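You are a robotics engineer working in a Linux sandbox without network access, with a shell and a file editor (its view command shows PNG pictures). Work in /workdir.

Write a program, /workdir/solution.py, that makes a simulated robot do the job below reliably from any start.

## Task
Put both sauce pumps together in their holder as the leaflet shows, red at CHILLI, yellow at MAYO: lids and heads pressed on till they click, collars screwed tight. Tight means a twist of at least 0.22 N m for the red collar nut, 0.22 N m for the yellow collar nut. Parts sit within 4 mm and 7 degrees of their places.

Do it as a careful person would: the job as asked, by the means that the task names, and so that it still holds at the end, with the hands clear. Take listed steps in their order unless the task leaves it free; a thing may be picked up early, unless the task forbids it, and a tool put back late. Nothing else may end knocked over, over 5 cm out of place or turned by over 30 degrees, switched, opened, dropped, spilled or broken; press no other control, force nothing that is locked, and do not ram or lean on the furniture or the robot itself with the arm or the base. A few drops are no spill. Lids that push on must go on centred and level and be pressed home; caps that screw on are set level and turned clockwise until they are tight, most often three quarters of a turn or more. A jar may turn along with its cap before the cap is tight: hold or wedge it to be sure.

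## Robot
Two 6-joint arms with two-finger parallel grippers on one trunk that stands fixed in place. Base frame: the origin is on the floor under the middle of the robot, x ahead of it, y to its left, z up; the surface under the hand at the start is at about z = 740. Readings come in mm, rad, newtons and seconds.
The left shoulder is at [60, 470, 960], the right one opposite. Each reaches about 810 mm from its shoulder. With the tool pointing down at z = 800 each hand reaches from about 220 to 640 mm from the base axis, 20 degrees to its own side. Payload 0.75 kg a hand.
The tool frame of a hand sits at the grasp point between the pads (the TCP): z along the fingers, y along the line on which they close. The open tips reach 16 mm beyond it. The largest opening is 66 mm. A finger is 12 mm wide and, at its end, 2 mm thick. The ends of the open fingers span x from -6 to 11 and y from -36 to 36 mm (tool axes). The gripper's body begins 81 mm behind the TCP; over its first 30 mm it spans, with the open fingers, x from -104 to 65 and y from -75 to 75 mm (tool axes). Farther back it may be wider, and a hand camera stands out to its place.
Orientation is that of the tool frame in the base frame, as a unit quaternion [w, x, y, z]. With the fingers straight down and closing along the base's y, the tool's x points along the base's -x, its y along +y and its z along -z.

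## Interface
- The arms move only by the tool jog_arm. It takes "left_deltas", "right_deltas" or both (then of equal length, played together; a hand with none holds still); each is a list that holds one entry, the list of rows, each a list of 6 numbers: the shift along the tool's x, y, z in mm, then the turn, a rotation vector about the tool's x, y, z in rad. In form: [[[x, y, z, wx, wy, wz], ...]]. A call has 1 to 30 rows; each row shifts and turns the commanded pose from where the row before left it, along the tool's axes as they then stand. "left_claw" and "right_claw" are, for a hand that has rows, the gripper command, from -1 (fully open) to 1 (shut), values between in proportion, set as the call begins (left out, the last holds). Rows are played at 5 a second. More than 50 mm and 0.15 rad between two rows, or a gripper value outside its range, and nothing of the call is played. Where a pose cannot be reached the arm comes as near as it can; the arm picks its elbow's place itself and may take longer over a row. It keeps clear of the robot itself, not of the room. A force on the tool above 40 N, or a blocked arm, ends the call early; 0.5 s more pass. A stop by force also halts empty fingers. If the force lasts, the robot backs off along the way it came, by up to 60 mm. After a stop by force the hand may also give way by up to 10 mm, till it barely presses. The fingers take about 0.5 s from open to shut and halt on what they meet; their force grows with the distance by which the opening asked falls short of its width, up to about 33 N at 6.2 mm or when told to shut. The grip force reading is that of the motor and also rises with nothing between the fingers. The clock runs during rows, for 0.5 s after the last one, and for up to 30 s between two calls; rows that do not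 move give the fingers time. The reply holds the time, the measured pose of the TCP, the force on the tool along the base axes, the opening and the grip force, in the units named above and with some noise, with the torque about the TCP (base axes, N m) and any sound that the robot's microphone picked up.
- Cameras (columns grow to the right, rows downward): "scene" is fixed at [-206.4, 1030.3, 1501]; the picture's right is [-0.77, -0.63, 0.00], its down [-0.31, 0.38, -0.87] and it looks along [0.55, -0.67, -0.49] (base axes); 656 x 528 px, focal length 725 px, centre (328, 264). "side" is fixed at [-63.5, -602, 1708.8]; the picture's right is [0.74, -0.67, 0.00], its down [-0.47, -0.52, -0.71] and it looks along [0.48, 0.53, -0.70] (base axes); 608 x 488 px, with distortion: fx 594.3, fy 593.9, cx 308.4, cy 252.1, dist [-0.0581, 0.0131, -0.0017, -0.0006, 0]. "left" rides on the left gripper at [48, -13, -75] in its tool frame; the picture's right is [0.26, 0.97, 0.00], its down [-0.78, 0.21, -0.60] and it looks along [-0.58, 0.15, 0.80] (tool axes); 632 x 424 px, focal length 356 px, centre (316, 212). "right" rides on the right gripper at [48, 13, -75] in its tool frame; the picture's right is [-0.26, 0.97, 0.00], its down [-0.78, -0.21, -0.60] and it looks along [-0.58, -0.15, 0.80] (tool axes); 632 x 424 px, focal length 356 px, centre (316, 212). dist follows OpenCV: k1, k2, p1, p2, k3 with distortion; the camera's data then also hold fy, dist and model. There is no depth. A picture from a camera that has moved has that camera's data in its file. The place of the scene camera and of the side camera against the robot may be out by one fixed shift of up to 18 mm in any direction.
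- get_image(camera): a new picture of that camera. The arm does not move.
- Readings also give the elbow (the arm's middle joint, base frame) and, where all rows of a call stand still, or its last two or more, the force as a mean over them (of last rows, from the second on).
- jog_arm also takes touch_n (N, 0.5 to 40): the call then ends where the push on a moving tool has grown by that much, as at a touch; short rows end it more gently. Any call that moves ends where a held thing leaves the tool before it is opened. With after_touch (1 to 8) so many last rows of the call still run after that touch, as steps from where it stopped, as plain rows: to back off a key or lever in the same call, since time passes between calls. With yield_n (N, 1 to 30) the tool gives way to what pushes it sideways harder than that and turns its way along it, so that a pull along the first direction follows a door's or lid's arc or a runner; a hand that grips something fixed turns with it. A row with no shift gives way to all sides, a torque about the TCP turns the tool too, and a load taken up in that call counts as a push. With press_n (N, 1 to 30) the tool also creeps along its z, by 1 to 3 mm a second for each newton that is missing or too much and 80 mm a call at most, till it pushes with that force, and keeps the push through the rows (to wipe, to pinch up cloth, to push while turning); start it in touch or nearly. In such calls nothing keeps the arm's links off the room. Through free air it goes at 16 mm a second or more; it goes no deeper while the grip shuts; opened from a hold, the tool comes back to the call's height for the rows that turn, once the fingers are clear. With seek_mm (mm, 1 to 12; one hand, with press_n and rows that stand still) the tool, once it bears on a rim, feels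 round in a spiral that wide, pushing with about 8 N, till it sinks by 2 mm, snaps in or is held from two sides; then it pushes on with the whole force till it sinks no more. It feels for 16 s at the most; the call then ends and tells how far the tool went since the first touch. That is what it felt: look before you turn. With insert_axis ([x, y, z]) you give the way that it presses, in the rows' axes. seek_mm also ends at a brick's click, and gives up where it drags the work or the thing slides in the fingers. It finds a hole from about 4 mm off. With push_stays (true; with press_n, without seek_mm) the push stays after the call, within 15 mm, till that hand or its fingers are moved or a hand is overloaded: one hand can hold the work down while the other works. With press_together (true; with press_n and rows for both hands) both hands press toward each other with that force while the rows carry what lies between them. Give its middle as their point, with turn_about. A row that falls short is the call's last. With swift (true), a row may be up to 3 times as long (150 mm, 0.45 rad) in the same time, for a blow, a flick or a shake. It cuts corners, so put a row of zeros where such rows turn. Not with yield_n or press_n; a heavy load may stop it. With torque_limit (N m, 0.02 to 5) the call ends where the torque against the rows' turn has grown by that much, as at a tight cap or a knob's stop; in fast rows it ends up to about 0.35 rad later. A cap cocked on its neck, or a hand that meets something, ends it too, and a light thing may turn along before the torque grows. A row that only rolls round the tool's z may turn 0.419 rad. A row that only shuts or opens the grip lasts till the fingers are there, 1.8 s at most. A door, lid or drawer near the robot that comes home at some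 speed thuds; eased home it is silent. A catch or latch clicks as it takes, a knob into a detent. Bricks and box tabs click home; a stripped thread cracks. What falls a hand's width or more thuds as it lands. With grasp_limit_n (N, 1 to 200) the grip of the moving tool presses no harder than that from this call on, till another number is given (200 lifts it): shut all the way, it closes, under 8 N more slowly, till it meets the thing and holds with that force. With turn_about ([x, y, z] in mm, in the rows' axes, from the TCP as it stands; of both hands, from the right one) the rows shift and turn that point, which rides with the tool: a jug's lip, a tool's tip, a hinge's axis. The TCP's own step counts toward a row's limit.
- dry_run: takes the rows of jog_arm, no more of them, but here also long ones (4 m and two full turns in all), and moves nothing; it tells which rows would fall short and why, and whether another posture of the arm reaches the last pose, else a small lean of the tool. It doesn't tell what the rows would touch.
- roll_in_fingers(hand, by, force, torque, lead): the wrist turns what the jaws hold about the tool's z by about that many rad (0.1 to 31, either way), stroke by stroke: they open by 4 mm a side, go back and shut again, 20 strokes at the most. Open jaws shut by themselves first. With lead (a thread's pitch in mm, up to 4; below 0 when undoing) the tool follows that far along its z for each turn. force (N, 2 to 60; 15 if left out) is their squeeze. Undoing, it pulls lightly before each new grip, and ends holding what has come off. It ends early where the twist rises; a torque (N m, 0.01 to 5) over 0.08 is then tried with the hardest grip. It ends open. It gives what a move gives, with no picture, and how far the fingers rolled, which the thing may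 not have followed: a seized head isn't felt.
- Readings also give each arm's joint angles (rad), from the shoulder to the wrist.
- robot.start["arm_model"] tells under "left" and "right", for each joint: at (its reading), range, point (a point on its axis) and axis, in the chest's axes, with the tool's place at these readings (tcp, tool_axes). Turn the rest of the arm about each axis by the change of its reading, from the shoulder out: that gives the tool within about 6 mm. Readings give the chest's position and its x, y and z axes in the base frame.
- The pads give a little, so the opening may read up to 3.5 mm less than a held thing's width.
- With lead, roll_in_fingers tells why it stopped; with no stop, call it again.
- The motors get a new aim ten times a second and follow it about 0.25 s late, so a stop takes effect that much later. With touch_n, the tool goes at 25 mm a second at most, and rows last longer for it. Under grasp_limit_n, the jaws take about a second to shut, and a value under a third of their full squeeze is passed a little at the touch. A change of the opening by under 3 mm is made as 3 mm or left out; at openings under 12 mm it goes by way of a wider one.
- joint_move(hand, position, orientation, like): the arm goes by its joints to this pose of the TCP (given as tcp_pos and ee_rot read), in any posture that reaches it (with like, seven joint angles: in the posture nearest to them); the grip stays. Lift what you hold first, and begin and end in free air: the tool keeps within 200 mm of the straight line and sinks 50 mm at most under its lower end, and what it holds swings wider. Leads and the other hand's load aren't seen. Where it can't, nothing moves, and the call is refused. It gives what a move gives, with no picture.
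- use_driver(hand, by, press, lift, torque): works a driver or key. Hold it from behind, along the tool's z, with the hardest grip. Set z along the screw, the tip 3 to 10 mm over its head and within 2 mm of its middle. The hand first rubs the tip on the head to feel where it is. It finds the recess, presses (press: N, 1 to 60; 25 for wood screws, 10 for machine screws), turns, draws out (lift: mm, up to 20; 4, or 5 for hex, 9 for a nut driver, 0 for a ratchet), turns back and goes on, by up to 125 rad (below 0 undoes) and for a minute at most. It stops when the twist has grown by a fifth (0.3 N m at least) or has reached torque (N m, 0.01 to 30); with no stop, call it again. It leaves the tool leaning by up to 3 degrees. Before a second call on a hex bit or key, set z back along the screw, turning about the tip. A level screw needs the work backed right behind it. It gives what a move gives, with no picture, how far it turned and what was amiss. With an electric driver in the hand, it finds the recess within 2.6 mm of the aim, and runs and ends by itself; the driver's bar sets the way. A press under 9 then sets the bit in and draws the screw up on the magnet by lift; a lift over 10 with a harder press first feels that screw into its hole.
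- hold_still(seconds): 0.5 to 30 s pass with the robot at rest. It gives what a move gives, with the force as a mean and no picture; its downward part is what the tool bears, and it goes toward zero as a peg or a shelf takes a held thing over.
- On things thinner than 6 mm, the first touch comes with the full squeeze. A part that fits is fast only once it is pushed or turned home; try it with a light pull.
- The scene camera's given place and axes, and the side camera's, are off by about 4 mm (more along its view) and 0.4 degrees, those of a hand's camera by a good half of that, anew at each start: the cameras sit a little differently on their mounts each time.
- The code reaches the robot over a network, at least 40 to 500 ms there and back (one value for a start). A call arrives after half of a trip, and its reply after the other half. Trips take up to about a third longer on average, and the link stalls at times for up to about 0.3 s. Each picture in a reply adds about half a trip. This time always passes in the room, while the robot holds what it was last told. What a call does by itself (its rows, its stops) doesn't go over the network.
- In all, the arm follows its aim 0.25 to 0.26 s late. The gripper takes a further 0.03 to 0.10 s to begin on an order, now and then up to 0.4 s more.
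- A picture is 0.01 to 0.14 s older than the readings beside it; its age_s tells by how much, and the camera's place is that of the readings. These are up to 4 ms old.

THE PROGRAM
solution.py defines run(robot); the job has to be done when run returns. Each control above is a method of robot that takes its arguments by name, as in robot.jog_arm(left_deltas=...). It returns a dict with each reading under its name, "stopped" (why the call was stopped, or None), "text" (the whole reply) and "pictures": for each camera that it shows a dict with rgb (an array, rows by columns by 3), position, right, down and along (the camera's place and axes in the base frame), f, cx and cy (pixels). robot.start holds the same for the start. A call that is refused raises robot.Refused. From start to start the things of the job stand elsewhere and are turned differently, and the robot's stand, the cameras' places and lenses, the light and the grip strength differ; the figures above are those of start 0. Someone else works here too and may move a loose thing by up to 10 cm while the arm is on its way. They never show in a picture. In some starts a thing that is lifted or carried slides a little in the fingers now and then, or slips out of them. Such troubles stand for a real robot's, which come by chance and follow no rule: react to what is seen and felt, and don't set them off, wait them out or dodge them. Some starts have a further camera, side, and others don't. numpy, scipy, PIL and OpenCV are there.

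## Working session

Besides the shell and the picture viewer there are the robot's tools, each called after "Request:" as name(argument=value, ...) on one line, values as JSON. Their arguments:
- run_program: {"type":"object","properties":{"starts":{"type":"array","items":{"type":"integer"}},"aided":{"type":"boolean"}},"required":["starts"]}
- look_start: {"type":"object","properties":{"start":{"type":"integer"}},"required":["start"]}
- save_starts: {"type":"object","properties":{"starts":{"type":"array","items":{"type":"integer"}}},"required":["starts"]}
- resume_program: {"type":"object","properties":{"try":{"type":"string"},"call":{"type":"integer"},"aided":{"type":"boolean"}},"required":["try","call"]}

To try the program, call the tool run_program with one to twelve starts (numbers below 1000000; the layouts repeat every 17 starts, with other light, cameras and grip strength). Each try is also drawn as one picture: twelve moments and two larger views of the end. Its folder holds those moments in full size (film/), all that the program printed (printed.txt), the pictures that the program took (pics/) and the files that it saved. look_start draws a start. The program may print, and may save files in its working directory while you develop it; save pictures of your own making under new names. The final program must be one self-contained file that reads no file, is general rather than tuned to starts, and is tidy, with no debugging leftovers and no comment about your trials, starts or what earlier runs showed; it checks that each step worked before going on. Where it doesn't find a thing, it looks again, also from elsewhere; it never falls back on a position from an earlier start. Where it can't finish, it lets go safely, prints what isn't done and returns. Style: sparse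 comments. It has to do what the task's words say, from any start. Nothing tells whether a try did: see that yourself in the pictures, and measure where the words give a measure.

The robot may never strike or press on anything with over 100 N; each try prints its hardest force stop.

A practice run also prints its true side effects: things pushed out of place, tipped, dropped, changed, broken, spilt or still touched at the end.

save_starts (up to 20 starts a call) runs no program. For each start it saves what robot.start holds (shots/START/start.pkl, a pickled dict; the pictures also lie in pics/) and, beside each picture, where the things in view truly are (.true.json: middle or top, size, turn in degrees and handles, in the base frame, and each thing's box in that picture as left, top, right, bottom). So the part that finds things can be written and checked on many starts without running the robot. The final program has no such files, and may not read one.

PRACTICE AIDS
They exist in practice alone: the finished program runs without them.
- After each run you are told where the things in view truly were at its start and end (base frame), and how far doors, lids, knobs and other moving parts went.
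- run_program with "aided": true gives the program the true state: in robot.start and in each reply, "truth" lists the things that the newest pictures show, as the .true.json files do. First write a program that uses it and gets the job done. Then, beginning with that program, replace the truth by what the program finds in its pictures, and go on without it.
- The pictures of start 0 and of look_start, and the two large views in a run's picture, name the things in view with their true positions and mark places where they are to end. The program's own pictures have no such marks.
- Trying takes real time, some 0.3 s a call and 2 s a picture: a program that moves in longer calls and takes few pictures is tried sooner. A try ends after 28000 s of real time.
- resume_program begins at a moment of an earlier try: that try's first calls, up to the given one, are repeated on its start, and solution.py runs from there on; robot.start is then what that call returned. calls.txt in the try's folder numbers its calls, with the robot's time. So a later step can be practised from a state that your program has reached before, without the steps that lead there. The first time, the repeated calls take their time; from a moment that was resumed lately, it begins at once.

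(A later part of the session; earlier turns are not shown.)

```bash
cd /workdir && cat src/c_kin.py src/d_view.py
```

```text
# ---------------------------------------------------------------- arm and hand model

UPPER_ARM, FOREARM, HAND = np.array([59.55, 0, 300]), 300.0, 199.8
JOINT_LOW = np.array([-160, -60, 27, -158, 12, -158]) * DEG
JOINT_HIGH = np.array([160, 67, 160, 158, 122, 158]) * DEG
OPEN = 66.0
# Sections of a finger: z, its x range, and its inner and outer y beyond half the opening.
FINGER = np.array([(16.5, 0, 8.5, 0, 1.5), (0, -8, 11, 1.4, 8.5), (-20, -17, 15, 3.1, 17), (-33, -23, 19, 4.2, 22),
                   (-41, -26, 27, 4.9, 24.5), (-50, -30, 29.5, 5.7, 26.5), (-59, -26, 25, 6.5, 27), (-75, -22, 19, 6.5, 27)])
HAND_BODY = [Box((-25, -76, -102), (18, 76, -74)), Box((18, -36, -125), (68, 36, -70)),
             Box((-112, -25, -138), (-35, 25, -92)), Box((-40, -32, -230), (30, 32, -100))]
SHAPES["hand"] = Shape(*HAND_BODY, Box((-30, -60, -75), (30, 60, -20)), Box((-17, -45, -20), (15, 45, 17)))
SHAPES["forearm"] = Shape(tube(0, 45, -30, FOREARM))


def finger_sections(width, side):
    return np.array([[(x, side * (width / 2 + y), z) for x in (x0, x1) for y in (y0, y1)] for z, x0, x1, y0, y1 in FINGER])


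class Kinematics:
    """One arm. errors: six joint offsets, two sags under the hand's weight, six for the camera's mount."""

    SPREAD = np.r_[np.array([1, 0.5, 0.5, 3, 3, 3, 0.2, 0.2]) * DEG, [1.5] * 3, [0.2 * DEG] * 3]

    def __init__(self, shoulder):
        self.shoulder = np.asarray(shoulder, float)
        self.errors, self.q = np.zeros(14), np.zeros(6)

    @property
    def tool(self):
        return self.true_tool(self.q)

    def links(self, q):
        upper = rot(q[0] * Z) @ rot(q[1] * Y)
        fore = upper @ rot(q[2] * Y)
        elbow = self.shoulder + upper @ UPPER_ARM
        return elbow, elbow + FOREARM * fore[:, 2], fore @ rot(q[3] * Z) @ rot(q[4] * Y) @ rot(q[5] * Z)

    def forward(self, q):
        _, wrist, R = self.links(q)
        return pose(wrist + HAND * R[:, 2], R)

    def inverse(self, T):
        """Joint angles for one pose or a stack of poses; out of reach, the elbow comes out straight."""
        x, y, z = np.moveaxis(T[..., :3, 3] - HAND * T[..., :3, 2] - self.shoulder, -1, 0)
        upper, crook = norm(UPPER_ARM), np.arctan2(UPPER_ARM[0], UPPER_ARM[2])
        bend = np.arccos(np.clip((x * x + y * y + z * z - upper ** 2 - FOREARM ** 2) / (2 * upper * FOREARM), -1, 1))
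        rise = np.arctan2(np.hypot(x, y), z) - np.arctan2(FOREARM * np.sin(bend), upper + FOREARM * np.cos(bend))
        yaw, pitch = np.arctan2(y, x), np.asarray(rise + bend)[..., None]
        side = heading(yaw + np.pi / 2)
        along = heading(yaw) * np.sin(pitch) + Z * np.cos(pitch)
        M = np.stack([np.cross(side, along), side, along], -2) @ T[..., :3, :3]
        return np.stack([yaw, rise - crook, bend + crook, np.arctan2(M[..., 1, 2], M[..., 0, 2]),
                         np.arccos(np.clip(M[..., 2, 2], -1, 1)), np.arctan2(M[..., 2, 1], -M[..., 2, 0])], -1)

    def strain(self, T):
        """A cost for coming near the joints' limits, infinite beyond them."""
        q = self.inverse(T) - self.errors[:6]
        margin = np.minimum(q - JOINT_LOW, JOINT_HIGH - q) / DEG
        return np.where(margin > 0, np.exp(-np.abs(margin) / [8, 3, 6, 8, 8, 8]), np.inf).sum(-1)

    def joint_errors(self, q, errors=None):
        errors = self.errors if errors is None else errors
        elbow, wrist, R = self.links(q)
        weight = np.cross(Z, R[:, 2])
        loads = weight @ unit(wrist - elbow), weight @ R @ rot(-q[5] * Z)[:, 1]
        return errors[:6] + np.r_[0, 0, 0, errors[6:8] * loads, 0]

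    def true_tool(self, q, errors=None):
        return self.forward(q + self.joint_errors(q, errors))

    def true_camera(self, q, mount, errors=None):
        errors = self.errors if errors is None else errors
        return self.true_tool(q, errors) @ nudged(mount, errors[8:])

    def jacobian(self, q):
        T = self.forward(q)
        return np.array([offset(self.forward(q + 1e-4 * d), T) for d in np.eye(6)]).T / 1e-4


# ---------------------------------------------------------------- pictures and pose fitting

def ramp(x, low, high):
    return np.clip((x - low) / (high - low), 0, 1)


def sample(image, uv, how=cv2.INTER_LINEAR):
    count = uv.size // 2
    rows = np.resize(uv.astype(np.float32), (count // 128 + 1, 128, 2))
    return cv2.remap(image, rows, None, how).reshape(-1, *image.shape[2:])[:count].reshape(uv.shape[:-1] + image.shape[2:])


def blurred(image, sigma):
    return cv2.GaussianBlur(image.astype(np.float32), (0, 0), sigma)


def camera_pose(picture):
    axes = np.array([picture["right"], picture["down"], picture["along"]]).T
    return pose(picture["position"], Rotation.from_matrix(axes).as_matrix())


class View:
    """A picture of a hand's camera."""

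    def __init__(self, picture, arm):
        self.rgb, self.arm, self.q, self.other_tool = np.asarray(picture["rgb"]), arm, arm.q, arm.other.tool
        self.f, self.centre = picture["f"], np.array([picture["cx"], picture["cy"]]) - 0.5
        self.mount = inv(arm.forward(arm.q)) @ camera_pose(picture)
        self.update(np.zeros(6))
        self.clear = np.zeros(self.rgb.shape[:2], np.uint8)
        self.clear[1:-1, 1:-1] = 1
        for hand, side in itertools.product((arm, arm.other), (-1, 1)):
            for pair in itertools.pairwise(apply(hand.tool, finger_sections(hand.width, side))):
                self.blank(self.clear, np.concatenate(pair))
        for box in HAND_BODY:
            self.blank(self.clear, apply(self.other_tool, box.hull))
        self.clear = cv2.erode(self.clear, np.ones((11, 11), np.uint8))

    def update(self, slack):
        self.slack = slack
        self.T = nudged(self.arm.true_camera(self.q, self.mount), slack)
        self.eye = self.T[:3, 3]
        self.tool = self.T @ inv(nudged(self.mount, self.arm.errors[8:]))

    def project(self, P):
        local = unapply(self.T, P)
        return self.f * local[..., :2] / np.maximum(local[..., 2:], 1) + self.centre

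    def blank(self, mask, P):
        uv = self.project(P[unapply(self.T, P)[:, 2] > 2])
        if len(uv):
            cv2.fillConvexPoly(mask, cv2.convexHull(np.clip(uv, -2e4, 2e4).astype(np.int32)), 0)

    def shows(self, P):
        return sample(self.clear, self.project(P), cv2.INTER_NEAREST) > 0

    def frame_of(self, thing):
        return pose() if thing.hand is None else self.tool if thing.hand is self.arm else self.other_tool

    def unhidden(self, P, others):
        seen = self.shows(P)
        rays, far = unit(P - self.eye), norm(P - self.eye)
        for other in others:
            T = self.frame_of(other) @ other.T
            near = seen & (norm(np.cross(rays, apply(T, other.shape.middle) - self.eye)) < other.shape.reach)
            if near.any():
                seen[near] = other.shape.hit(unapply(T, self.eye), rays[near] @ T[:3, :3]) > far[near] - 2.5
        return seen

    def outline(self, thing, others=(), spacing=4):
        """The visible edge points of a thing, their pixels and their normals in the picture."""
        T = self.frame_of(thing) @ thing.T
        if thing.kind == "ball":
            T = pose(apply(T, thing.shape.middle) - thing.shape.middle)
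        eye = unapply(T, self.eye)
        P, D = thing.shape.edges(eye, max(spacing * norm(eye - thing.shape.middle) / self.f, thing.shape.reach / 25))
        P, D = apply(T, P), D @ T[:3, :3].T
        seen = self.unhidden(P, [t for t in others if t is not thing]) if len(P) else []
        uv = self.project(P[seen])
        along = unit(self.project(P[seen] + D[seen] * 0.1) - uv)
        return P[seen], uv, along[:, ::-1] * [-1, 1]

    def tints(self):
        """For each colour, how much each pixel has of it, from 0 to 255."""
        r, g, b = cv2.split(np.log(blurred(self.rgb, 0.7) + 6))
        warm, sandy = r - g - self.arm.cast[0], g - b - self.arm.cast[1]
        tints = {"red": ramp(warm - 0.8 * np.maximum(sandy, 0), 0.15, 0.4),
                 "yellow": ramp(sandy - 1.5 * np.abs(warm), 0.25, 0.5),
                 "blue": ramp(-warm - sandy, 0, 0.25) * ramp(warm, -0.5, -0.38),
                 "grey": ramp(warm + sandy, -0.27, -0.07) * ramp(warm + sandy, 0.5, 0.3)}
        tints["grey"] = cv2.morphologyEx(tints["grey"], cv2.MORPH_OPEN, np.ones((5, 5), np.uint8))
        dy, dx = np.gradient(np.log(blurred(self.rgb.mean(2), 1) + 25))
        xx, xy, yy = (blurred(product, 2.2) for product in (dx * dx, dx * dy, dy * dy))
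        tints["glitter"] = ramp(np.sqrt(np.abs((xx + yy) / 2 - np.hypot((xx - yy) / 2, xy))), 0.016, 0.036)
        return {colour: (255 * tint).astype(np.uint8) for colour, tint in tints.items()}

    def tones(self):
        r, g, b = cv2.split(np.sqrt(blurred(self.rgb, 0.7) / 255))
        return (1e4 * cv2.merge([(r + g + b) / 3, r - b, (r + b) / 2 - g])).astype(np.int16)

    def uncovered(self, things):
        """The pixels that none of these things accounts for; a tray's floor and rim count as background."""
        free = self.clear.copy()
        for thing in things:
            for solid, at in thing.shape.solids:
                T = self.frame_of(thing) @ thing.T @ at
                if not (thing.kind == "tray" and isinstance(solid, Box)):
                    self.blank(free, apply(T, solid.hull))
        return cv2.erode(free, np.ones((5, 5), np.uint8))

    def edge_profiles(self, colour, uv, normals, reach):
        """Along each normal, at half-pixel steps: where an edge lies exactly, its contrast and its strength."""
        steps = np.arange(-reach - 1, reach + 1.1, 0.5)
        at = uv[:, None] + steps[:, None] * normals[:, None]
        along = normals[:, None, ::-1] * [1.2, -1.2]
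        a, b = (np.dstack([sample(self.tones, p) / 1e4, sample(self.tints[colour], p) / 2550]) for p in (at + along, at - along))
        mean = (a + b) / 2
        slope = norm(mean[:, 2:] - mean[:, :-2])
        before, here, after = slope[:, :-2], slope[:, 1:-1], slope[:, 2:]
        peak = (here >= before) & (here > after) & (here > norm(a - b)[:, 2:-2] / 1.6)
        peak &= sample(self.clear, at[:, 2:-2], cv2.INTER_NEAREST) > 0
        fine = np.clip((after - before) / np.maximum(2 * (2 * here - after - before), 1e-9), -0.5, 0.5)
        return steps[2:-2] + 0.5 * fine, here, peak * here ** 2 / (here ** 2 + 0.02 ** 2)

    def edge_offsets(self, colour, uv, normals, reach):
        """Signed distance along each normal to the likeliest edge, and that edge's strength."""
        where, contrast, strength = self.edge_profiles(colour, uv, normals, reach)
        best = np.arange(len(uv)), (strength * np.sqrt(contrast) * np.exp(-2 * (where / reach) ** 2)).argmax(1)
        return where[best], strength[best]

    def edge_motion(self, thing, P, normals):
        """How edge points move along their normals with the thing's pose, and with the camera's."""
        local, frame = unapply(self.T, P), self.frame_of(thing)
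        push = np.c_[normals, -(normals * local[:, :2]).sum(1) / local[:, 2]] * self.f / local[:, 2:] @ self.T[:3, :3].T
        lever = np.cross(P - (frame @ thing.T)[:3, 3], push)
        return (np.c_[push @ frame[:3, :3], lever @ frame[:3, :3]],
                np.c_[push, np.cross(P - self.eye, push)] * -(thing.hand is not self.arm))


def align(thing, freedoms, views, others, reach=24):
    """Finds by trial the mix of the given pose changes that lays most of the outline on edges."""
    rows = []
    for view in views:
        P, uv, normals = view.outline(thing, others, 7)
        if len(P):
            strength = view.edge_profiles(thing.colour, uv, normals, reach)[2].astype(np.float32)
            rows.append((view.edge_motion(thing, P, normals)[0] @ freedoms.T, strength))
    if sum(len(J) for J, _ in rows) > 10:
        (J, strength), best, random = joined(rows), np.zeros(len(freedoms)), np.random.default_rng(0)
        for scale, width in ((1, 9), (0.4, 5), (0.15, 3)):
            near = np.pad(cv2.blur(cv2.dilate(strength, np.ones((1, width))), (width, 1)), ((0, 0), (1, 1)), "mean")
            trials = np.r_[[best], best + scale * random.uniform(-1, 1, (50 * len(best) ** 2, len(best)))]
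            columns = np.clip(2 * (trials @ J.T + reach) + 1.5, 0, 4 * reach + 2).astype(int)
            best = trials[(near[np.arange(len(J)), columns].mean(1) - 0.02 * norm(trials)).argmax()]
        thing.T = nudged(thing.T, best @ freedoms)


def fit(spreads, views, others=(), reaches=(6, 4, 3, 2, 2), slack=(0.4, 0.08 * DEG), belief=None):
    """Moves things, each within its spread, so that their edges match the views.

    belief, a pair of arms and the information held on their errors, lets those errors be refined too.
    Returns for each thing the share of its edge points that were found, and their number.
    """
    things = list(spreads)
    arms, information = belief or ((), np.zeros((0, 0)))
    first = [t.T for t in things]
    known = np.concatenate([[]] + [a.errors for a in arms])
    spread = np.concatenate([spreads[t] for t in things] + [np.repeat(slack, 3) / (10 if v.arm.held else 1) for v in views])
    size = len(spread) + len(known)
    prior = np.diag(np.r_[1 / spread ** 2, 0 * known])
    prior[len(spread):, len(spread):] = information
    scene = things + [t for t in others if t not in spreads]
    for reach in reaches:
        H = prior.copy()
        g = -prior @ np.concatenate([offset(t.T, T) for t, T in zip(things, first)] + [v.slack for v in views]
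                                    + [np.concatenate([[]] + [a.errors for a in arms]) - known])
        found, total = np.zeros(len(things)), np.zeros(len(things))
        for j, view in enumerate(views):
            columns, chain = 6 * (len(things) + j) + np.arange(6), np.eye(6)
            if arms:
                T = view.arm.true_camera(view.q, view.mount)
                moved = [offset(view.arm.true_camera(view.q, view.mount, view.arm.errors + 1e-4 * d), T) for d in np.eye(14)]
                columns = np.r_[columns, len(spread) + 14 * arms.index(view.arm) + np.arange(14)]
                chain = np.c_[chain, np.array(moved).T / 1e-4]
            for i, thing in enumerate(things):
                P, uv, normals = view.outline(thing, scene)
                if len(P) < 6:
                    continue
                miss, strength = view.edge_offsets(thing.colour, uv, normals, reach)
                by_thing, by_camera = view.edge_motion(thing, P, normals)
                J = np.c_[by_thing, by_camera @ chain]
                weight = strength / (1 + (miss / (0.4 * reach)) ** 2) ** 2 / (0.6 * reach) ** 2
                at = np.r_[6 * i + np.arange(6), columns]
                H[np.ix_(at, at)] += J.T * weight @ J
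                g[at] += J.T * weight @ miss
                found[i] += (np.sqrt(strength) * (np.abs(miss) < 1.3)).sum()
                total[i] += len(P)
        step = np.linalg.solve(H, g)
        moves = step[:len(spread)].reshape(-1, 6)
        for thing, move in zip(things, moves):
            thing.T = nudged(thing.T, move)
        for arm, change in zip(arms, step[len(spread):].reshape(-1, 14)):
            arm.errors = arm.errors + change
        for view, move in zip(views, moves[len(things):]):
            view.update(view.slack + move)
    return {t: (f / max(n, 1), n) for t, f, n in zip(things, found, total)}


def matched_features(views):
    sift, features, pairs = cv2.SIFT_create(1000, contrastThreshold=0.02), [], []
    for view in views:
        mask = cv2.erode(view.clear, np.ones((17, 17), np.uint8))
        points, codes = sift.detectAndCompute(cv2.createCLAHE(2.5, (4, 3)).apply(cv2.cvtColor(view.rgb, cv2.COLOR_RGB2GRAY)), mask)
        if len(points) > 12:
            xy = (np.array([p.pt for p in points]) - 0.25 - view.centre) / view.f
            features.append((view, np.c_[xy, np.ones(len(xy))], np.sqrt(codes / codes.sum(1, keepdims=True))))
    for (a, rays_a, codes_a), (b, rays_b, codes_b) in itertools.combinations(features, 2):
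        likeness = codes_a @ codes_b.T
        partner = likeness.argmax(1)
        second, best = (1 - np.partition(likeness, -2, axis=1)[:, -2:]).T
        plane = unit(np.cross(b.eye - a.eye, rays_a @ a.T[:3, :3].T))
        good = np.flatnonzero((best < 0.56 * second) & (likeness.argmax(0)[partner] == np.arange(len(partner)))
                              & (np.abs((plane * unit(rays_b[partner] @ b.T[:3, :3].T)).sum(1)) < 0.25))
        if len(good) >= 12:
            inliers = cv2.findEssentialMat(rays_a[good, :2], rays_b[partner[good], :2], np.eye(3), cv2.RANSAC, 0.99, 1 / a.f)[1]
            good = good[inliers.ravel() > 0] if inliers is not None else []
        if len(good) >= 12:
            good = good[::len(good) // 40 + 1]
            pairs.append(([views.index(a)] * len(good), [views.index(b)] * len(good), rays_a[good], rays_b[partner[good]]))
    return pairs


def calibrate(arms, views):
    """Finds the arms' errors from features that several views share; returns the information gained."""
    i, j, rays_i, rays_j = joined(matched_features(views))
    spread = np.tile(Kinematics.SPREAD, len(arms))

    def misses(x):
        errors = dict(zip(arms, (x * spread).reshape(-1, 14)))
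        T = np.array([v.arm.true_camera(v.q, v.mount, errors[v.arm]) for v in views])
        Ri, Rj, base = T[i, :3, :3], T[j, :3, :3], T[j, :3, 3] - T[i, :3, 3]
        u, v = np.einsum("nij,nj->ni", Ri, rays_i), np.einsum("nij,nj->ni", Rj, rays_j)
        line_j, line_i = np.einsum("nji,nj->ni", Rj, np.cross(base, u)), np.einsum("nji,nj->ni", Ri, np.cross(base, v))
        return (line_j * rays_j).sum(1) / norm(np.c_[line_i[:, :2], line_j[:, :2]]) * views[0].f

    x = np.zeros(len(spread))
    for scale in (30, 15, 8, 8, 4, 4, 2, 2, 1, 1, 0.6, 0.6, 0.6):
        miss = misses(x)
        J = np.array([misses(x + 1e-3 * d) - miss for d in np.eye(len(x))]).T / 1e-3
        weight = 1 / (1 + (miss / scale) ** 2) / (2 * scale) ** 2
        H = J.T * weight @ J + np.eye(len(x))
        x -= np.linalg.solve(H, J.T * weight @ miss + x)
    for arm, errors in zip(arms, (x * spread).reshape(-1, 14)):
        arm.errors = errors
    for view in views:
        view.update(np.zeros(6))
    return H / np.outer(spread, spread)
```

```bash
cd /workdir && cat src/e_arm.py src/f_find.py
```

```text
# ---------------------------------------------------------------- moving an arm

class Trouble(Exception):
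    """A step did not work out."""


def blend(a, b, share):
    return nudged(a, share * offset(b, a))


class Arm(Kinematics):
    """The joints are soft and stick, so each is aimed past its goal by a lead that depends on its direction."""

    LEAD = np.array([0, -1.0, -0.6, 0, -0.15, 0]) * DEG
    PLAY = np.array([0.25, 0.55, 0.45, 0.12, 0.12, 0.2]) * DEG
    STIFFNESS = np.array([205, 205, 220, 35, 35, 35]) * 1000.0

    def __init__(self, robot, name):
        start = robot.start
        model = start["arm_model"][name]
        super().__init__(np.round(start["chest position"]) + model["point"][1])
        self.robot, self.name, self.other, self.held = robot, name, None, None
        self.side = np.sign(self.shoulder[1])
        self.signs = np.where([1, 0, 0, 1, 0, 1], np.sign(model["axis"][0][2]), 1)
        self.cast = np.zeros(2)
        self.trim, self.way, self.stuck = np.zeros((3, 6))
        self.read(start)
        self.aim, self.claim, self.clicked = self.forward(self.q), [], False
        self.mount = inv(self.aim) @ camera_pose(start["pictures"][name])

    def read(self, reply):
        q = np.delete(reply[self.name + "_joint angles"], 2) * self.signs
        J = self.jacobian(q)[:3]
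        miss = reply[self.name + "_tcp_pos"] - self.forward(q)[:3, 3]
        self.q = q + J.T @ np.linalg.solve(J @ J.T + 300 ** 2 * np.eye(3), miss)
        self.width = reply[self.name + "_gripper_width"]
        self.force, self.torque = np.array(reply[self.name + "_force"]), np.array(reply[self.name + "_torque"])

    def call(self, control, **arguments):
        reply = getattr(self.robot, control)(**arguments)
        for arm in (self, self.other):
            if arm.name + "_tcp_pos" in reply:
                arm.read(reply)
        self.clicked |= bool(re.search("heard:.*(snap|click)", reply["text"]))
        return reply

    def look(self):
        self.wait()
        return View(self.robot.get_image(camera=self.name)["pictures"][self.name], self)

    def joints_for(self, T):
        q = self.inverse(T)
        return q - self.joint_errors(q)

    def resync(self):
        """Sets the aim anew where the arm stands; rows are counted from the aim."""
        q = self.q + self.LEAD
        self.aim, self.trim, self.way = self.forward(q), np.zeros(6), np.zeros(6)
        self.call("joint_move", hand=self.name, position=self.aim[:3, 3].tolist(), like=np.insert(q * self.signs, 2, 0).tolist(),
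                  orientation=np.roll(Rotation.from_matrix(self.aim[:3, :3]).as_quat(), 1).tolist())

    def play(self, aims, width=None, **options):
        """Sends the joints to these aims in turn."""
        rows = []
        for aim in map(self.forward, np.clip(aims, JOINT_LOW - 1.5 * DEG, JOINT_HIGH + 2.5 * DEG)):
            start, step = self.aim, offset(aim, self.aim)
            count = int(max(norm(step[:3]) / 49, norm(step[3:]) / 0.145)) + 1
            for k in range(count):
                to = blend(start, aim, (k + 1) / count)
                rows.append(offset(inv(self.aim) @ to, pose()).tolist())
                self.aim = to
        if width is not None:
            options[self.name + "_claw"] = float(np.clip(1 - 2 * width / OPEN, -1, 1))
        for k in range(0, len(rows), 30):
            reply = self.call("jog_arm", **{self.name + "_deltas": [rows[k:k + 30]]}, **options)
            slipped = self.held if self.held and self.width < 0.6 * self.held.grip.width else None
            if slipped or reply["stopped"]:
                self.resync()
                raise Trouble(reply["stopped"] or f"the {slipped} slipped out of the fingers")

    def wait(self, rows=1, **options):
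        self.play([self.inverse(self.aim)] * rows, **options)

    def follow(self, path, force=None, **options):
        aims, last = [], self.q
        for q in map(self.joints_for, path):
            self.way = np.where(np.abs(q - last) > 0.08 * DEG, np.sign(q - last), self.way)
            self.trim *= np.exp(-norm(q - last) / 0.3)
            load = 0 if force is None else force @ self.jacobian(q)[:3] / self.STIFFNESS
            aims.append(q + self.LEAD + self.trim + self.way * self.PLAY + load)
            last = q
        self.play(aims, **options)

    def move(self, *goals, pace=30, **options):
        """Goes in straight lines through the goals, easing in and out."""
        stops = [self.tool, *goals]
        marks = np.cumsum([0] + [separation(a, b) + 1e-3 for a, b in itertools.pairwise(stops)])
        count = int(marks[-1] / pace) + 2
        speed = np.minimum(np.minimum(np.arange(count) + 1, count - np.arange(count)), 3)
        at = np.interp(np.cumsum(speed) / speed.sum() * marks[-1], marks, np.arange(len(stops)))[:-1]
        self.follow([blend(stops[int(s)], stops[int(s) + 1], s % 1) for s in at] + stops[-1:], **options)

    def sweep(self, start, goal):
        """The poses on the way when all joints turn evenly."""
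        a, b = self.inverse(start), self.inverse(goal)
        return np.array([self.forward(q) for q in np.linspace(a, b, int(np.abs(b - a) @ [25, 25, 15, 10, 10, 6]) + 2)])

    def miss(self, goal, point):
        return np.r_[apply(goal, point) - apply(self.tool, point), offset(goal, self.tool)[3:]]

    def correct(self, goal, point, depth_weight):
        """One small step toward the goal, by the joints that need not turn back for it."""
        weights = np.r_[1, 1, depth_weight, [0.8 / DEG] * 3]
        J = self.jacobian(self.q)
        J[:3] += np.cross(J[3:].T, self.tool[:3, :3] @ point).T
        J, wanted = J * weights[:, None], self.miss(goal, point) * weights
        choices = []
        for used in grid(*[(0, 1)] * 6):
            A = J * used
            dq = np.linalg.solve(A.T @ A + (0.3 / DEG) ** 2 * np.eye(6), A.T @ wanted)
            turning = used * (dq * self.way <= 0)
            choices.append((norm(A @ dq - wanted) ** 2 + 0.02 * used.sum() + turning @ (0.25 * self.PLAY * norm(J.T)) ** 2, dq, used))
        _, dq, used = min(choices, key=lambda c: c[0])
        way, before = np.where(used, np.sign(dq), self.way), self.q
        aim = self.inverse(self.aim) + 0.8 * dq + 0.6 * (way - self.way) * self.PLAY
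        aim += used * (way == self.way) * self.stuck * way * 0.3 * self.PLAY
        self.play([aim])
        self.way, self.stuck = way, used * ((self.q - before) * way < 0.25 * np.abs(dq))
        self.trim = aim - self.q - self.LEAD - way * self.PLAY

    def settle(self, goal, point=16 * Z, across=0.6, depth=1.5, tries=10):
        self.stuck = np.zeros(6)
        for _ in range(tries):
            miss = self.miss(goal, point)
            if norm(miss[:2]) < across and abs(miss[2]) < depth and norm(miss[3:]) < (0.7 + across) * DEG:
                break
            if norm(miss[:3]) > 15:
                raise Trouble(f"the {self.name} arm does not get to its goal")
            self.correct(goal, point, across / depth)

    def descend(self, goal, point, give=6):
        """Lowers the tool till it is at the goal or lags behind its aim by give; returns the height that is left."""
        height = -self.miss(goal, point)[2]
        lag = 0
        while height > 0.8 and lag < give:
            level = max(height - 12, min(height - lag - 2, 0))
            self.follow([shifted(goal, h * Z) for h in np.linspace(height - lag, level, int((height - lag - level) / 3) + 2)[1:]])
            height = -self.miss(goal, point)[2]
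            lag = max(height - level, 0)
        return height

    def let_go(self):
        self.held.T, self.held.hand, self.held = self.held.place, None, None


def hand_turn(yaw=0.0, lean=0.0, toward=0.0):
    """Fingers down, turned by yaw, then leant so that they point toward a bearing."""
    return rot(lean * heading(toward - np.pi / 2)) @ rot(yaw * Z) @ np.diag([-1.0, 1, -1])


# ---------------------------------------------------------------- finding things

WOOD = np.array([0.2, 0.35])
PROBES = 100
# Large things are known by their footprint, at the heights where all views from above show their colour.
FOOTPRINT_HEIGHTS = {"leaflet": (2, 4), "holder": (53, 55), "jar": (66, 86)}
LYING_TILTS = {"barrel": (86, 78, 98), "spring": (90,), "plunger": (94,)}


def balance_colours(arm, views):
    table = grid(np.arange(260, 400, 10), np.arange(-450, 450, 10), [TABLE])
    shades = np.log(np.concatenate([sample(v.rgb, v.project(table))[v.shows(table)] for v in views if v.arm is arm]) + 6.0)
    shades = shades[shades[:, 0] <= max(np.log(245), np.quantile(shades[:, 0], 0.1))]
    arm.cast = np.median(shades[:, :2] - shades[:, 1:], 0) - WOOD


def table_spots(pitch):
    xs = np.arange(230, 820, pitch)
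    return grid(xs, np.arange(-640, 640, pitch), [TABLE]).reshape(len(xs), -1, 3)


def floor_height(P, things):
    height = np.full(P.shape[:-1], TABLE)
    for tray in (t for t in things if t.kind == "tray"):
        height[(np.abs(unapply(tray.T, P)[..., :2]) < tray.shape.high[:2]).all(-1)] = TABLE + TRAY_FLOOR
    return height


@functools.cache
def probes(kind):
    """Points in the coloured part of a thing, and points just outside it."""
    shape = SHAPES[kind]
    margin = min(3 + 0.15 * shape.reach, 14)
    low, high = shape.low - 2 * margin, shape.high + 2 * margin
    low[2], high[2] = FOOTPRINT_HEIGHTS.get(kind, (low[2], high[2]))
    P = np.random.default_rng(0).uniform(low, high, (20000, 3))
    distance = shape.distance(P * [1, 1, 0] + 2 * Z if kind in FOOTPRINT_HEIGHTS else P)
    if kind == "jar":
        distance = norm(P[:, :2]) - 15
    return P[distance < 0][:PROBES], P[np.abs(distance - 1.1 * margin) < 0.9 * margin][:PROBES]


def rests(kind):
    """The ways a thing may rest on a floor: each a height of its middle, its turns and how loosely it keeps to them."""
    shape = SHAPES[kind]
    turns = {"leaflet": range(-12, 13, 2), "holder": range(0, 180, 6), "head": range(0, 360, 15)}
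    if kind != "barrel":
        yield shape.middle[2], yaws(turns.get(kind, [0])), STANDING
    if kind == "ball":
        yield shape.middle[2] + 8, yaws([0]), STANDING + 3 * np.r_[Z, 0 * Z]
    for tilt in LYING_TILTS.get(kind, ()):
        yield 0.9 * shape.high[0], yaws(range(0, 360, 15)) @ rot(tilt * DEG * Y), LOOSE


def best_views(views, thing, count=7):
    worth = {v: v.shows(apply(thing.place, thing.shape.hull)).mean() / norm(v.eye - thing.middle) for v in views}
    return sorted((v for v in views if worth[v] > 0), key=worth.get, reverse=True)[:count]


def resting_spread(thing):
    if thing.kind == "ball":
        return STANDING + 2 * np.r_[Z, 0 * Z]
    return STANDING if abs(thing.axis[2]) > 0.97 else LOOSE * [0.6, 0.6, 0.2, 0.3, 0.3, 0.6]


def match(thing, spread, views, others, about=None):
    """Fits a roughly placed thing; returns how well it is borne out, from 0 to 1."""
    for scale in (1, 0.5):
        align(thing, scale * thing.freedoms(np.minimum(spread, [99] * 3 + [14 / thing.shape.reach] * 3), about), views, others)
    share, points = fit({thing: spread}, views, others, (5, 3, 2), slack=(0.7, 0.1 * DEG))[thing]
    for view in views:
        view.update(np.zeros(6))
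    return share * points / (points + 15)


def room(thing, P):
    return thing.shape.distance(unapply(thing.place, P))


class Search:
    """Looks for one more thing in the pixels that the known things leave unexplained."""

    def __init__(self, views, known, kind, colour):
        self.views, self.known, self.kind, self.colour = views, known, kind, colour
        cue = "glitter" if kind in ("ball", "spring") else colour
        self.evidence = [cv2.merge([v.tints[cue] * free, free]) for v in views for free in [v.uncovered(known)]]

    def filled(self, P):
        """How far the views agree that the colour is at each point; a jar shows it on the wall before its axis."""
        cells = np.rint(P.reshape(-1, 3) / 2)
        _, first, back = np.unique(cells @ [1, 1e4, 1e8], return_index=True, return_inverse=True)
        cells, votes = 2 * cells[first], np.zeros((len(first), 2))
        for view, evidence in zip(self.views, self.evidence):
            shown = cells + 40 * unit((view.eye - cells) * [1, 1, 0]) if self.kind == "jar" else cells
            weight = (350 / np.maximum(norm(cells - view.eye), 300)) ** 2
            votes += sample(evidence, view.project(shown), cv2.INTER_NEAREST) * weight[:, None]
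        return ((votes[:, 0] / 255 + 0.1) / (votes[:, 1] + 0.4))[back].reshape(P.shape[:-1]) ** 2

    def scores(self, centres, turns, count):
        inside, outside = probes(self.kind)
        P = (np.r_[inside[:count], outside[:count]] - inside.mean(0)) @ np.swapaxes(turns, -1, -2)
        filled = self.filled(centres[..., None, :] + P)
        return filled[..., :count].mean(-1) - 0.95 * filled[..., count:].mean(-1)

    def tray_guesses(self):
        spots = table_spots(4)
        blue = (self.filled(spots + TRAY_RIM * Z) > 0.06) & (floor_height(spots, self.known) == TABLE)
        patches = ndimage.label(ndimage.binary_opening(ndimage.binary_closing(blue, iterations=3), iterations=2))[0]
        if patches.any():
            patch = spots[patches == np.bincount(patches[patches > 0]).argmax()]
            R = rot(wrap(4 * cv2.minAreaRect(patch[:, :2].astype(np.float32))[2] * DEG) / 4 * Z)
            low, high = np.quantile(patch @ R, [0.005, 0.995], 0)
            for aside in (0, -10, 10):
                yield 1, pose(R @ [low[0] + SHAPES["tray"].high[0], (low[1] + high[1]) / 2 + aside, TABLE], R), STANDING

    def guesses(self):
        shape, inside, found = SHAPES[self.kind], probes(self.kind)[0], []
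        core = inside.mean(0)
        spots = table_spots(8 if shape.reach > 65 else 4).reshape(-1, 3)
        spots[:, 2] = floor_height(spots, self.known)
        for height, turns, spread in rests(self.kind):
            centres = spots + (height + (turns[0] @ (core - shape.middle))[2]) * Z
            likely = self.filled(centres[:, None] + (inside[:5] - core if self.kind in ("lid", "nut") else 0)).mean(1)
            centres = centres[np.argsort(-likely)[:np.clip((likely > 0.2).sum(), 1, max(400, 6 * int(shape.reach)))]]
            rough = self.scores(centres[:, None], turns, 14)
            i, j = np.unravel_index(np.argsort(-rough, None)[:400], rough.shape)
            found += zip(self.scores(centres[i], turns[j], PROBES), centres[i], turns[j], itertools.repeat(spread))
        tried, marks = [], shape.hull if self.kind == "head" else shape.hull * Z
        for score, centre, R, spread in sorted(found, key=lambda f: -f[0]):
            T = pose(centre - R @ core, R)
            if all(norm(apply(T, marks) - other).max() > 12 for other in tried):
                tried.append(apply(T, marks))
                yield score, T, spread

    def best(self):
        """The guess that its colour and edges bear out best, if any."""
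        found = [(0.05, None)]
        guesses = self.tray_guesses() if self.kind == "tray" else itertools.islice(self.guesses(), 10)
        if self.kind == "barrel":
            guesses = [(0.7, t.T @ pose(SOCKET), STANDING) for t in self.known if t.kind == "tray"] + list(guesses)
        for score, T, spread in guesses:
            if 0.72 * score > max(f[0] for f in found):
                thing = Thing(self.kind, self.colour, T)
                share = match(thing, spread, best_views(self.views, thing), self.known)
                if all(room(other, apply(thing.T, probes(self.kind)[0])).mean() > 2 for other in self.known):
                    found.append((score * share, thing))
                    thing.note = found
        return max(found, key=lambda f: f[0])[1]


def label_evidence(T, views, others):
    """How well the two labels show where they would be with the holder at this pose."""
    seen = [[0.25]]
    for colour, x in WELLS.items():
        P = apply(T, grid(x + np.arange(-24, 25, 8), [-60], [22, 28, 34]))
        for view in views:
            if unit(unapply(T, view.eye) + 60 * Y)[1] < -0.15:
                seen.append(sample(view.tints[colour], view.project(P))[view.unhidden(P, others)] / 255)
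    return np.concatenate(seen).mean()


def recognise(arms, views):
    """Calibrates the arms and finds the things, the large ones first."""
    information = calibrate(arms, views)
    for arm in arms:
        balance_colours(arm, views)
    things = []
    for group in ([("tray", "blue")] * 2 + [("leaflet", "grey"), ("holder", "grey")],
                  itertools.product(("jar", "lid", "nut", "head", "plunger"), WELLS),
                  itertools.product(("barrel", "spring", "ball"), ("grey", "grey"))):
        for kind, colour in group:
            thing = Search(views, things, kind, colour).best()
            things += [thing] if thing else []
        spreads = {t: STANDING if t.axis[2] > 0.99 and t.kind != "head" else LOOSE / 3 for t in things}
        fit(spreads, views, reaches=(8, 6, 4, 3, 2), slack=(0.25, 0.05 * DEG), belief=(arms, information / 3))
        for view in views:
            view.update(np.zeros(6))
    for holder in (t for t in things if t.kind == "holder"):
        others = [t for t in things if t is not holder]
        holder.T = max(holder.T, holder.T @ pose(R=rot(np.pi * Z)), key=lambda T: label_evidence(T, views, others))
    return things
```

```bash
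cd /workdir && cat src/g_plan.py
```

```text
# ---------------------------------------------------------------- planning grips, routes and viewpoints

# Where each part may be gripped: the height on it, its width there, and how far along the tool's z the pads meet it.
GRIPS = {"jar": [(100, 3.1, 4)], "lid": [(23, 37.7, 10)], "ball": [(7, 12.2, 13)], "nut": [(14, 49.3, 10)],
         "barrel": [(125, 37.4, 11), (100, 28.4, 11), (75, 28.4, 11)], "spring": [(40, 20.1, 12.5), (24, 20.1, 12.5)],
         "plunger": [(66, 10.5, 14), (52, 10.5, 14), (35, 10.5, 14)], "head": [(14, 32.3, 10)]}
PAD_X, JAR_WALL = 3.5, 40.3
Grip = collections.namedtuple("Grip", "T width opening cost")


def hand_spheres():
    """Spheres that fill the shut hand: x, y, z, radius, and the way each moves as the jaws open."""
    spheres = []
    for z, side in itertools.product((16, 12, 7, 1, -6, -15, -26, -38, -52, -66), (-1, 1)):
        x0, x1, y0, y1 = (np.interp(-z, -FINGER[:, 0], column) for column in FINGER.T[1:])
        r = (y1 - y0) / 2
        spheres.append(grid(np.linspace(x0 + r, x1 - r, 3), [side * (y0 + r)], [z], [r], [side]))
    for box in HAND_BODY:
        r = (box.high - box.low).min() / 2
        axes = [np.linspace(a + r, b - r, int(np.ceil((b - a - 2 * r) / (1.5 * r))) + 1) for a, b in zip(box.low, box.high)]
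        spheres.append(grid(*axes, [1.3 * r], [0]))
    return np.concatenate(spheres)


SPHERES = hand_spheres()


def turns_about(point, rotations):
    return np.array([turned(pose(), R, point) for R in rotations])


SPINS = turns_about(0 * Z, yaws(range(0, 360, 10)))


@functools.cache
def symmetries(kind):
    """The turns in a part's own frame that leave it as it is."""
    tips = {"ball": range(-60, 61, 12), "spring": (0, 180)}.get(kind, [0])
    tips = turns_about(SHAPES[kind].middle * Z, [rot(tip * DEG * Y) for tip in tips])
    return SPINS[:1] if kind == "head" else (SPINS[:, None] @ tips).reshape(-1, 4, 4)


@functools.cache
def grips(kind):
    """All ways to hold a part, as poses of the tool in the part's frame."""
    leans = [0] if kind == "ball" else range(-136, 137, 8) if kind in LYING_TILTS else range(-72, 73, 8)
    walls = (-JAR_WALL, JAR_WALL) if kind == "jar" else [0]
    bearings = (45, 65, 90, 115, 135, 225, 245, 270, 295, 315) if kind == "head" else [0]
    found = []
    for (height, width, pad), lean, wall, yaw, spare in itertools.product(GRIPS[kind], leans, walls, bearings, (22, 11)):
        R = hand_turn(yaw * DEG, lean * DEG, yaw * DEG)
        cost = 11 / spare + 0.2 * (lean < 0) + abs(wall) * (lean / 300) ** 2 + (GRIPS[kind][0][0] - height) / 40
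        found.append((pose([0, wall, height] - R @ [PAD_X, 0, pad], R), width, min(width + spare, OPEN), cost))
    return Grip(*map(np.array, zip(*found)))


def way_out(poses):
    """Upward, as far as the fingers can slide that way past what lies between them."""
    return unit(Z - poses[..., 2:3, 1] * poses[..., :3, 1])


class Scene:
    def __init__(self, arms):
        self.arms, self.things = arms, []

    def all(self, kind):
        return [t for t in self.things if t.kind == kind]

    def home(self, arm):
        return pose((330, 480 * arm.side, 1040), hand_turn())

    def obstacles(self, arm, ignore=()):
        return [t for t in self.things if t.hand is not arm and t not in ignore]

    def limbs(self, arm, claimed=True):
        """An arm as obstacles, with the places that its hand is about to go to."""
        elbow, wrist, _ = arm.links(arm.q)
        return ([Thing("hand", "grey", T) for T in [arm.tool] + claimed * arm.claim]
                + [Thing("forearm", "grey", pose(elbow, swing(Z, wrist - elbow)))])

    def gaps(self, P, radii, obstacles, horizon):
        """The free room round each sphere, up to the horizon."""
        wall = min([t.T[0, 3] + t.shape.high[0] - 10 for t in self.all("leaflet")], default=np.inf)
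        radii = np.broadcast_to(radii, P.shape[:-1])
        gap = np.minimum(np.minimum(P[..., 2] - TABLE, wall - P[..., 0]) - radii, horizon)
        coordinates = np.moveaxis(P, -1, 0).astype(np.float32, order="C")
        low, high = coordinates - (radii + horizon), coordinates + (radii + horizon)
        for thing in obstacles:
            extra = 12 if thing.kind in ("hand", "forearm") else 0
            hull = apply(thing.place, thing.shape.hull)
            near = ((high > hull.min(0)[:, None, None] - extra) & (low < hull.max(0)[:, None, None] + extra)).all(0)
            if near.any():
                gap[near] = np.minimum(gap[near], room(thing, P[near]) - radii[near] - extra)
        return gap

    def hand_gaps(self, arm, poses, opening, obstacles, horizon, load=None):
        local = SPHERES[:, :3] + np.multiply.outer(np.broadcast_to(opening, len(poses)) / 2, SPHERES[:, 4:] * Y)
        radii = SPHERES[:, 3]
        if load is not None:
            local = np.concatenate([local, np.broadcast_to(load, (len(poses), *load.shape))], 1)
            radii = np.r_[radii, np.zeros(len(load))]
        return self.gaps(local @ np.swapaxes(poses[:, :3, :3], 1, 2) + poses[:, None, :3, 3], radii, obstacles, horizon)

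    def rate(self, arm, poses, opening, rise, obstacles):
        """The cost of coming down to each pose from a height, by joint limits, lean and room."""
        opening, up = np.broadcast_to(opening, poses.shape[:-2]), way_out(poses)
        cost = np.maximum(arm.strain(shifted(poses, -3 * up)), arm.strain(shifted(poses, np.array(rise)[..., None] * up)) / 2)
        lean = np.arccos(np.clip(-poses[..., 2, 2], -1, 1)) / (45 * DEG)
        cost += lean ** 2 + lean ** 4 / 4 + np.where(up[..., 2] > 0.8, 12 * (1 - up[..., 2]), np.inf)
        for height in [h for h in (0, 15, 45, 90) if h <= np.max(rise)]:
            possible = np.isfinite(cost)
            gaps = self.hand_gaps(arm, shifted(poses, height * up)[possible], opening[possible], obstacles, 9)
            tight = np.where(gaps > 0.5, ((9 - gaps) / 6) ** 3, np.inf)
            cost[possible] += (tight.max(1) + 0.1 * tight.sum(1)) / (2 if height else 1)
        return cost

    def rate_grips(self, arm, part, grip, T):
        """Tool poses and their costs, for each grip and each turn, with the part resting at this pose."""
        poses = T @ symmetries(part.kind) @ grip.T[..., None, :, :]
        obstacles = self.obstacles(arm, [part]) + [Thing(part.kind, part.colour, T)]
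        return poses, self.rate(arm, poses, np.array(grip.opening)[..., None], 60, obstacles)

    def rate_fitting(self, arm, part, grip, pump):
        """The same for letting go of the part in the pump; a head is best set on with its spout already right."""
        seat = pump.seat(part.kind)
        turns = SPINS if part.kind != "ball" else symmetries("ball")
        poses = shifted(seat, UNFASTENED.get(part.kind, 0) * Z) @ turns @ grip.T[..., None, :, :]
        guide, lead, _ = ENTRIES[part.kind][0]
        rise = pump.mouth(guide)[2] - lead - seat[2, 3] + HOVER
        if part.kind in DROPPED_IN:
            tips = finger_sections(0, 1)[:2].reshape(-1, 3)
            lowest = (poses[..., 2, :3] @ tips.T).min(-1) + poses[..., 2, 3]
            drop = pump.mouth(guide)[2] + 2.5 - lowest
            poses, rise = shifted(poses, drop[..., None] * Z), rise - drop
        cost = self.rate(arm, poses, np.array(grip.opening)[..., None], np.maximum(rise, 45), self.obstacles(arm, [part]))
        return poses, cost + (part.kind == "head") * 0.4 * np.sqrt(np.abs(1 - turns[:, 0, 0]))

    def spare_places(self, part):
        """Poses of the part on a free spot of the table between the arms: standing, or lying in various directions."""
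        spots = grid([290, 320, 350], np.arange(-120, 121, 20), [TABLE + 20])
        free = np.min([room(t, spots) for t in self.things if t is not part], 0)
        spot = spots[(np.minimum(free, part.shape.reach + 60) - 0.2 * np.abs(spots[:, 1])).argmax()]
        turns = [] if part.kind == "barrel" else list(yaws(range(0, 360, 45 if part.kind == "head" else 360)))
        if part.kind == "barrel" or part.kind in LYING_TILTS and abs(part.axis[2]) < 0.5:
            turns += list(yaws(range(0, 360, 30)) @ rot(LYING_TILTS[part.kind][0] * DEG * Y))
        for R in turns:
            yield pose(np.r_[(spot - R @ part.shape.middle)[:2], TABLE - (part.shape.hull @ R[2]).min()], R)

    def plan_transfer(self, part, pump):
        """The arm and grip to take the part with, and where to set it down first if that is easier than one move."""
        grip = grips(part.kind)
        taking = np.array([self.rate_grips(arm, part, grip, part.T)[1].min(1) for arm in self.arms]) + grip.cost
        fitting = np.array([self.rate_fitting(arm, part, grip, pump)[1].min(1) for arm in self.arms])
        plans = [(taking + fitting, None)]
        if part.kind != "ball" and plans[0][0].min() > taking.min() + fitting.min() + 2:
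            for place in self.spare_places(part):
                there = np.array([self.rate_grips(arm, part, grip, place)[1].min(1) for arm in self.arms]) / 3
                plans.append((taking + there + (there + fitting).min() + 1.5, place))
        cost, place = min(plans, key=lambda plan: plan[0].min())
        if not np.isfinite(cost.min()):
            raise Trouble(f"no grip brings the {part} to its place")
        arm, best = np.unravel_index(cost.argmin(), cost.shape)
        return self.arms[arm], Grip(*(column[best] for column in grip)), place

    def plan_stroke(self, part, angle):
        """The arm, grip and first pose for turning a part about its axis, and how much of the angle one stroke does."""
        grip, steps = grips(part.kind), np.arange(min(int(abs(angle) / (10 * DEG)), 17) + 2)
        poses = turned(part.T, swing(part.axis, Z), part.at(14)) @ SPINS @ grip.T[:, None]
        cost = np.array([self.rate(arm, poses, grip.opening[:, None], 50, self.obstacles(arm, [part]))
                         for arm in self.arms]) + 3 * grip.cost[:, None]
        arcs = (np.arange(len(symmetries(part.kind)))[:, None] + steps * (1 if angle > 0 else -1)) % len(SPINS)
        cost = np.maximum.accumulate(cost[..., arcs], -1)[..., 1:] + 0.3 * steps[-1] / steps[1:]
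        arm, best, start, length = np.unravel_index(cost.argmin(), cost.shape)
        if not np.isfinite(cost.min()):
            raise Trouble(f"no hand has room to turn the {part}")
        angle = np.sign(angle) * min(abs(angle), (length + 1) * 10 * DEG)
        return self.arms[arm], Grip(*(column[best] for column in grip)), poses[best, start], angle

    def route(self, arm, goal, opening):
        """Stops on a free way to the goal, from a few raised and drawn-in copies of both ends."""
        ends = np.array([arm.tool, goal])
        detours = np.array([shifted(T, up * Z - back * unit((T[:3, 3] - arm.shoulder) * [1, 1, 0]))
                            for T in ends for up, back in grid([0, 50, 120, 200], [0, 70, 150])[1:]] + [self.home(arm)])
        stops = np.concatenate([ends, detours[np.isfinite(arm.strain(detours))]])
        obstacles = self.obstacles(arm) + self.limbs(arm.other)
        load = apply(arm.held.T, np.concatenate([apply(T, s.skin) for s, T in arm.held.shape.solids])) if arm.held else None
        free = self.hand_gaps(arm, stops, opening, obstacles, 25, load).min(1)
        least = min(6, free[:2].min() - 1.5)
        stops = stops[free > least]
        q = arm.inverse(stops) * [500, 450, 350, 150, 200, 80]
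        lengths, checked = norm(q[:, None] - q) + 60, set()
        while True:
            total, previous = dijkstra(lengths, indices=1, return_predecessors=True)
            if not np.isfinite(total[0]):
                raise Trouble(f"the {arm.name} arm finds no free way")
            way = [0]
            while way[-1] != 1:
                way.append(previous[way[-1]])
            legs = set(itertools.pairwise(way)) - checked
            if not legs:
                return stops[way[1:]]
            for i, j in legs:
                free = self.hand_gaps(arm, arm.sweep(stops[i], stops[j]), opening, obstacles, 25, load).min(1)
                lengths[j, i] += ((25 - free) ** 2).sum() if free.min() > least else np.inf
            checked |= legs

    def viewpoints(self, arm, point, distance, elevation, views=(), ignore=()):
        """Tool poses that show a point in the gap between the fingers, best first, from other sides than the given views."""
        mount = arm.mount[:3, 3]
        sight = unit(24 * Z - mount)
        around, down, roll, far = grid(np.arange(0, 360, 15) * DEG, np.minimum(elevation + np.array([0, 12, 26]), 90) * DEG,
                                       np.arange(0, 360, 30) * DEG, distance * np.array([1, 1.25, 1.6])).T
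        R = Rotation.from_euler("ZYZ", np.c_[around, np.pi / 2 + down, roll]).as_matrix() @ swing(sight, Z)
        poses, along = np.tile(pose(), (len(R), 1, 1)), R @ sight
        poses[:, :3, :3], poses[:, :3, 3] = R, point - far[:, None] * along - R @ mount
        cost = arm.strain(poses) + 2 * far / distance + down / (30 * DEG) + 0.15 * norm(arm.inverse(poses) - arm.q)
        for view in views:
            cost += 4 * (along @ unit(point - view.eye)) ** 2
        best = np.argsort(cost)[:min(400, np.isfinite(cost).sum())]
        free = self.hand_gaps(arm, poses[best], OPEN, self.obstacles(arm) + self.limbs(arm.other), 30).min(1)
        steps = np.linspace(0.2, 0.8, 12)
        line = point - (far[:, None] * along)[best, None] * steps[:, None]
        hidden = -self.gaps(line, 20 * (1 - steps), self.obstacles(arm, ignore) + self.limbs(arm.other, False), 0).min(1)
        cost = cost[best] + np.where(free > 15, (30 - free) / 15, np.inf) + hidden / 8
        return poses[best[np.argsort(cost)[:np.isfinite(cost).sum()]]]
```

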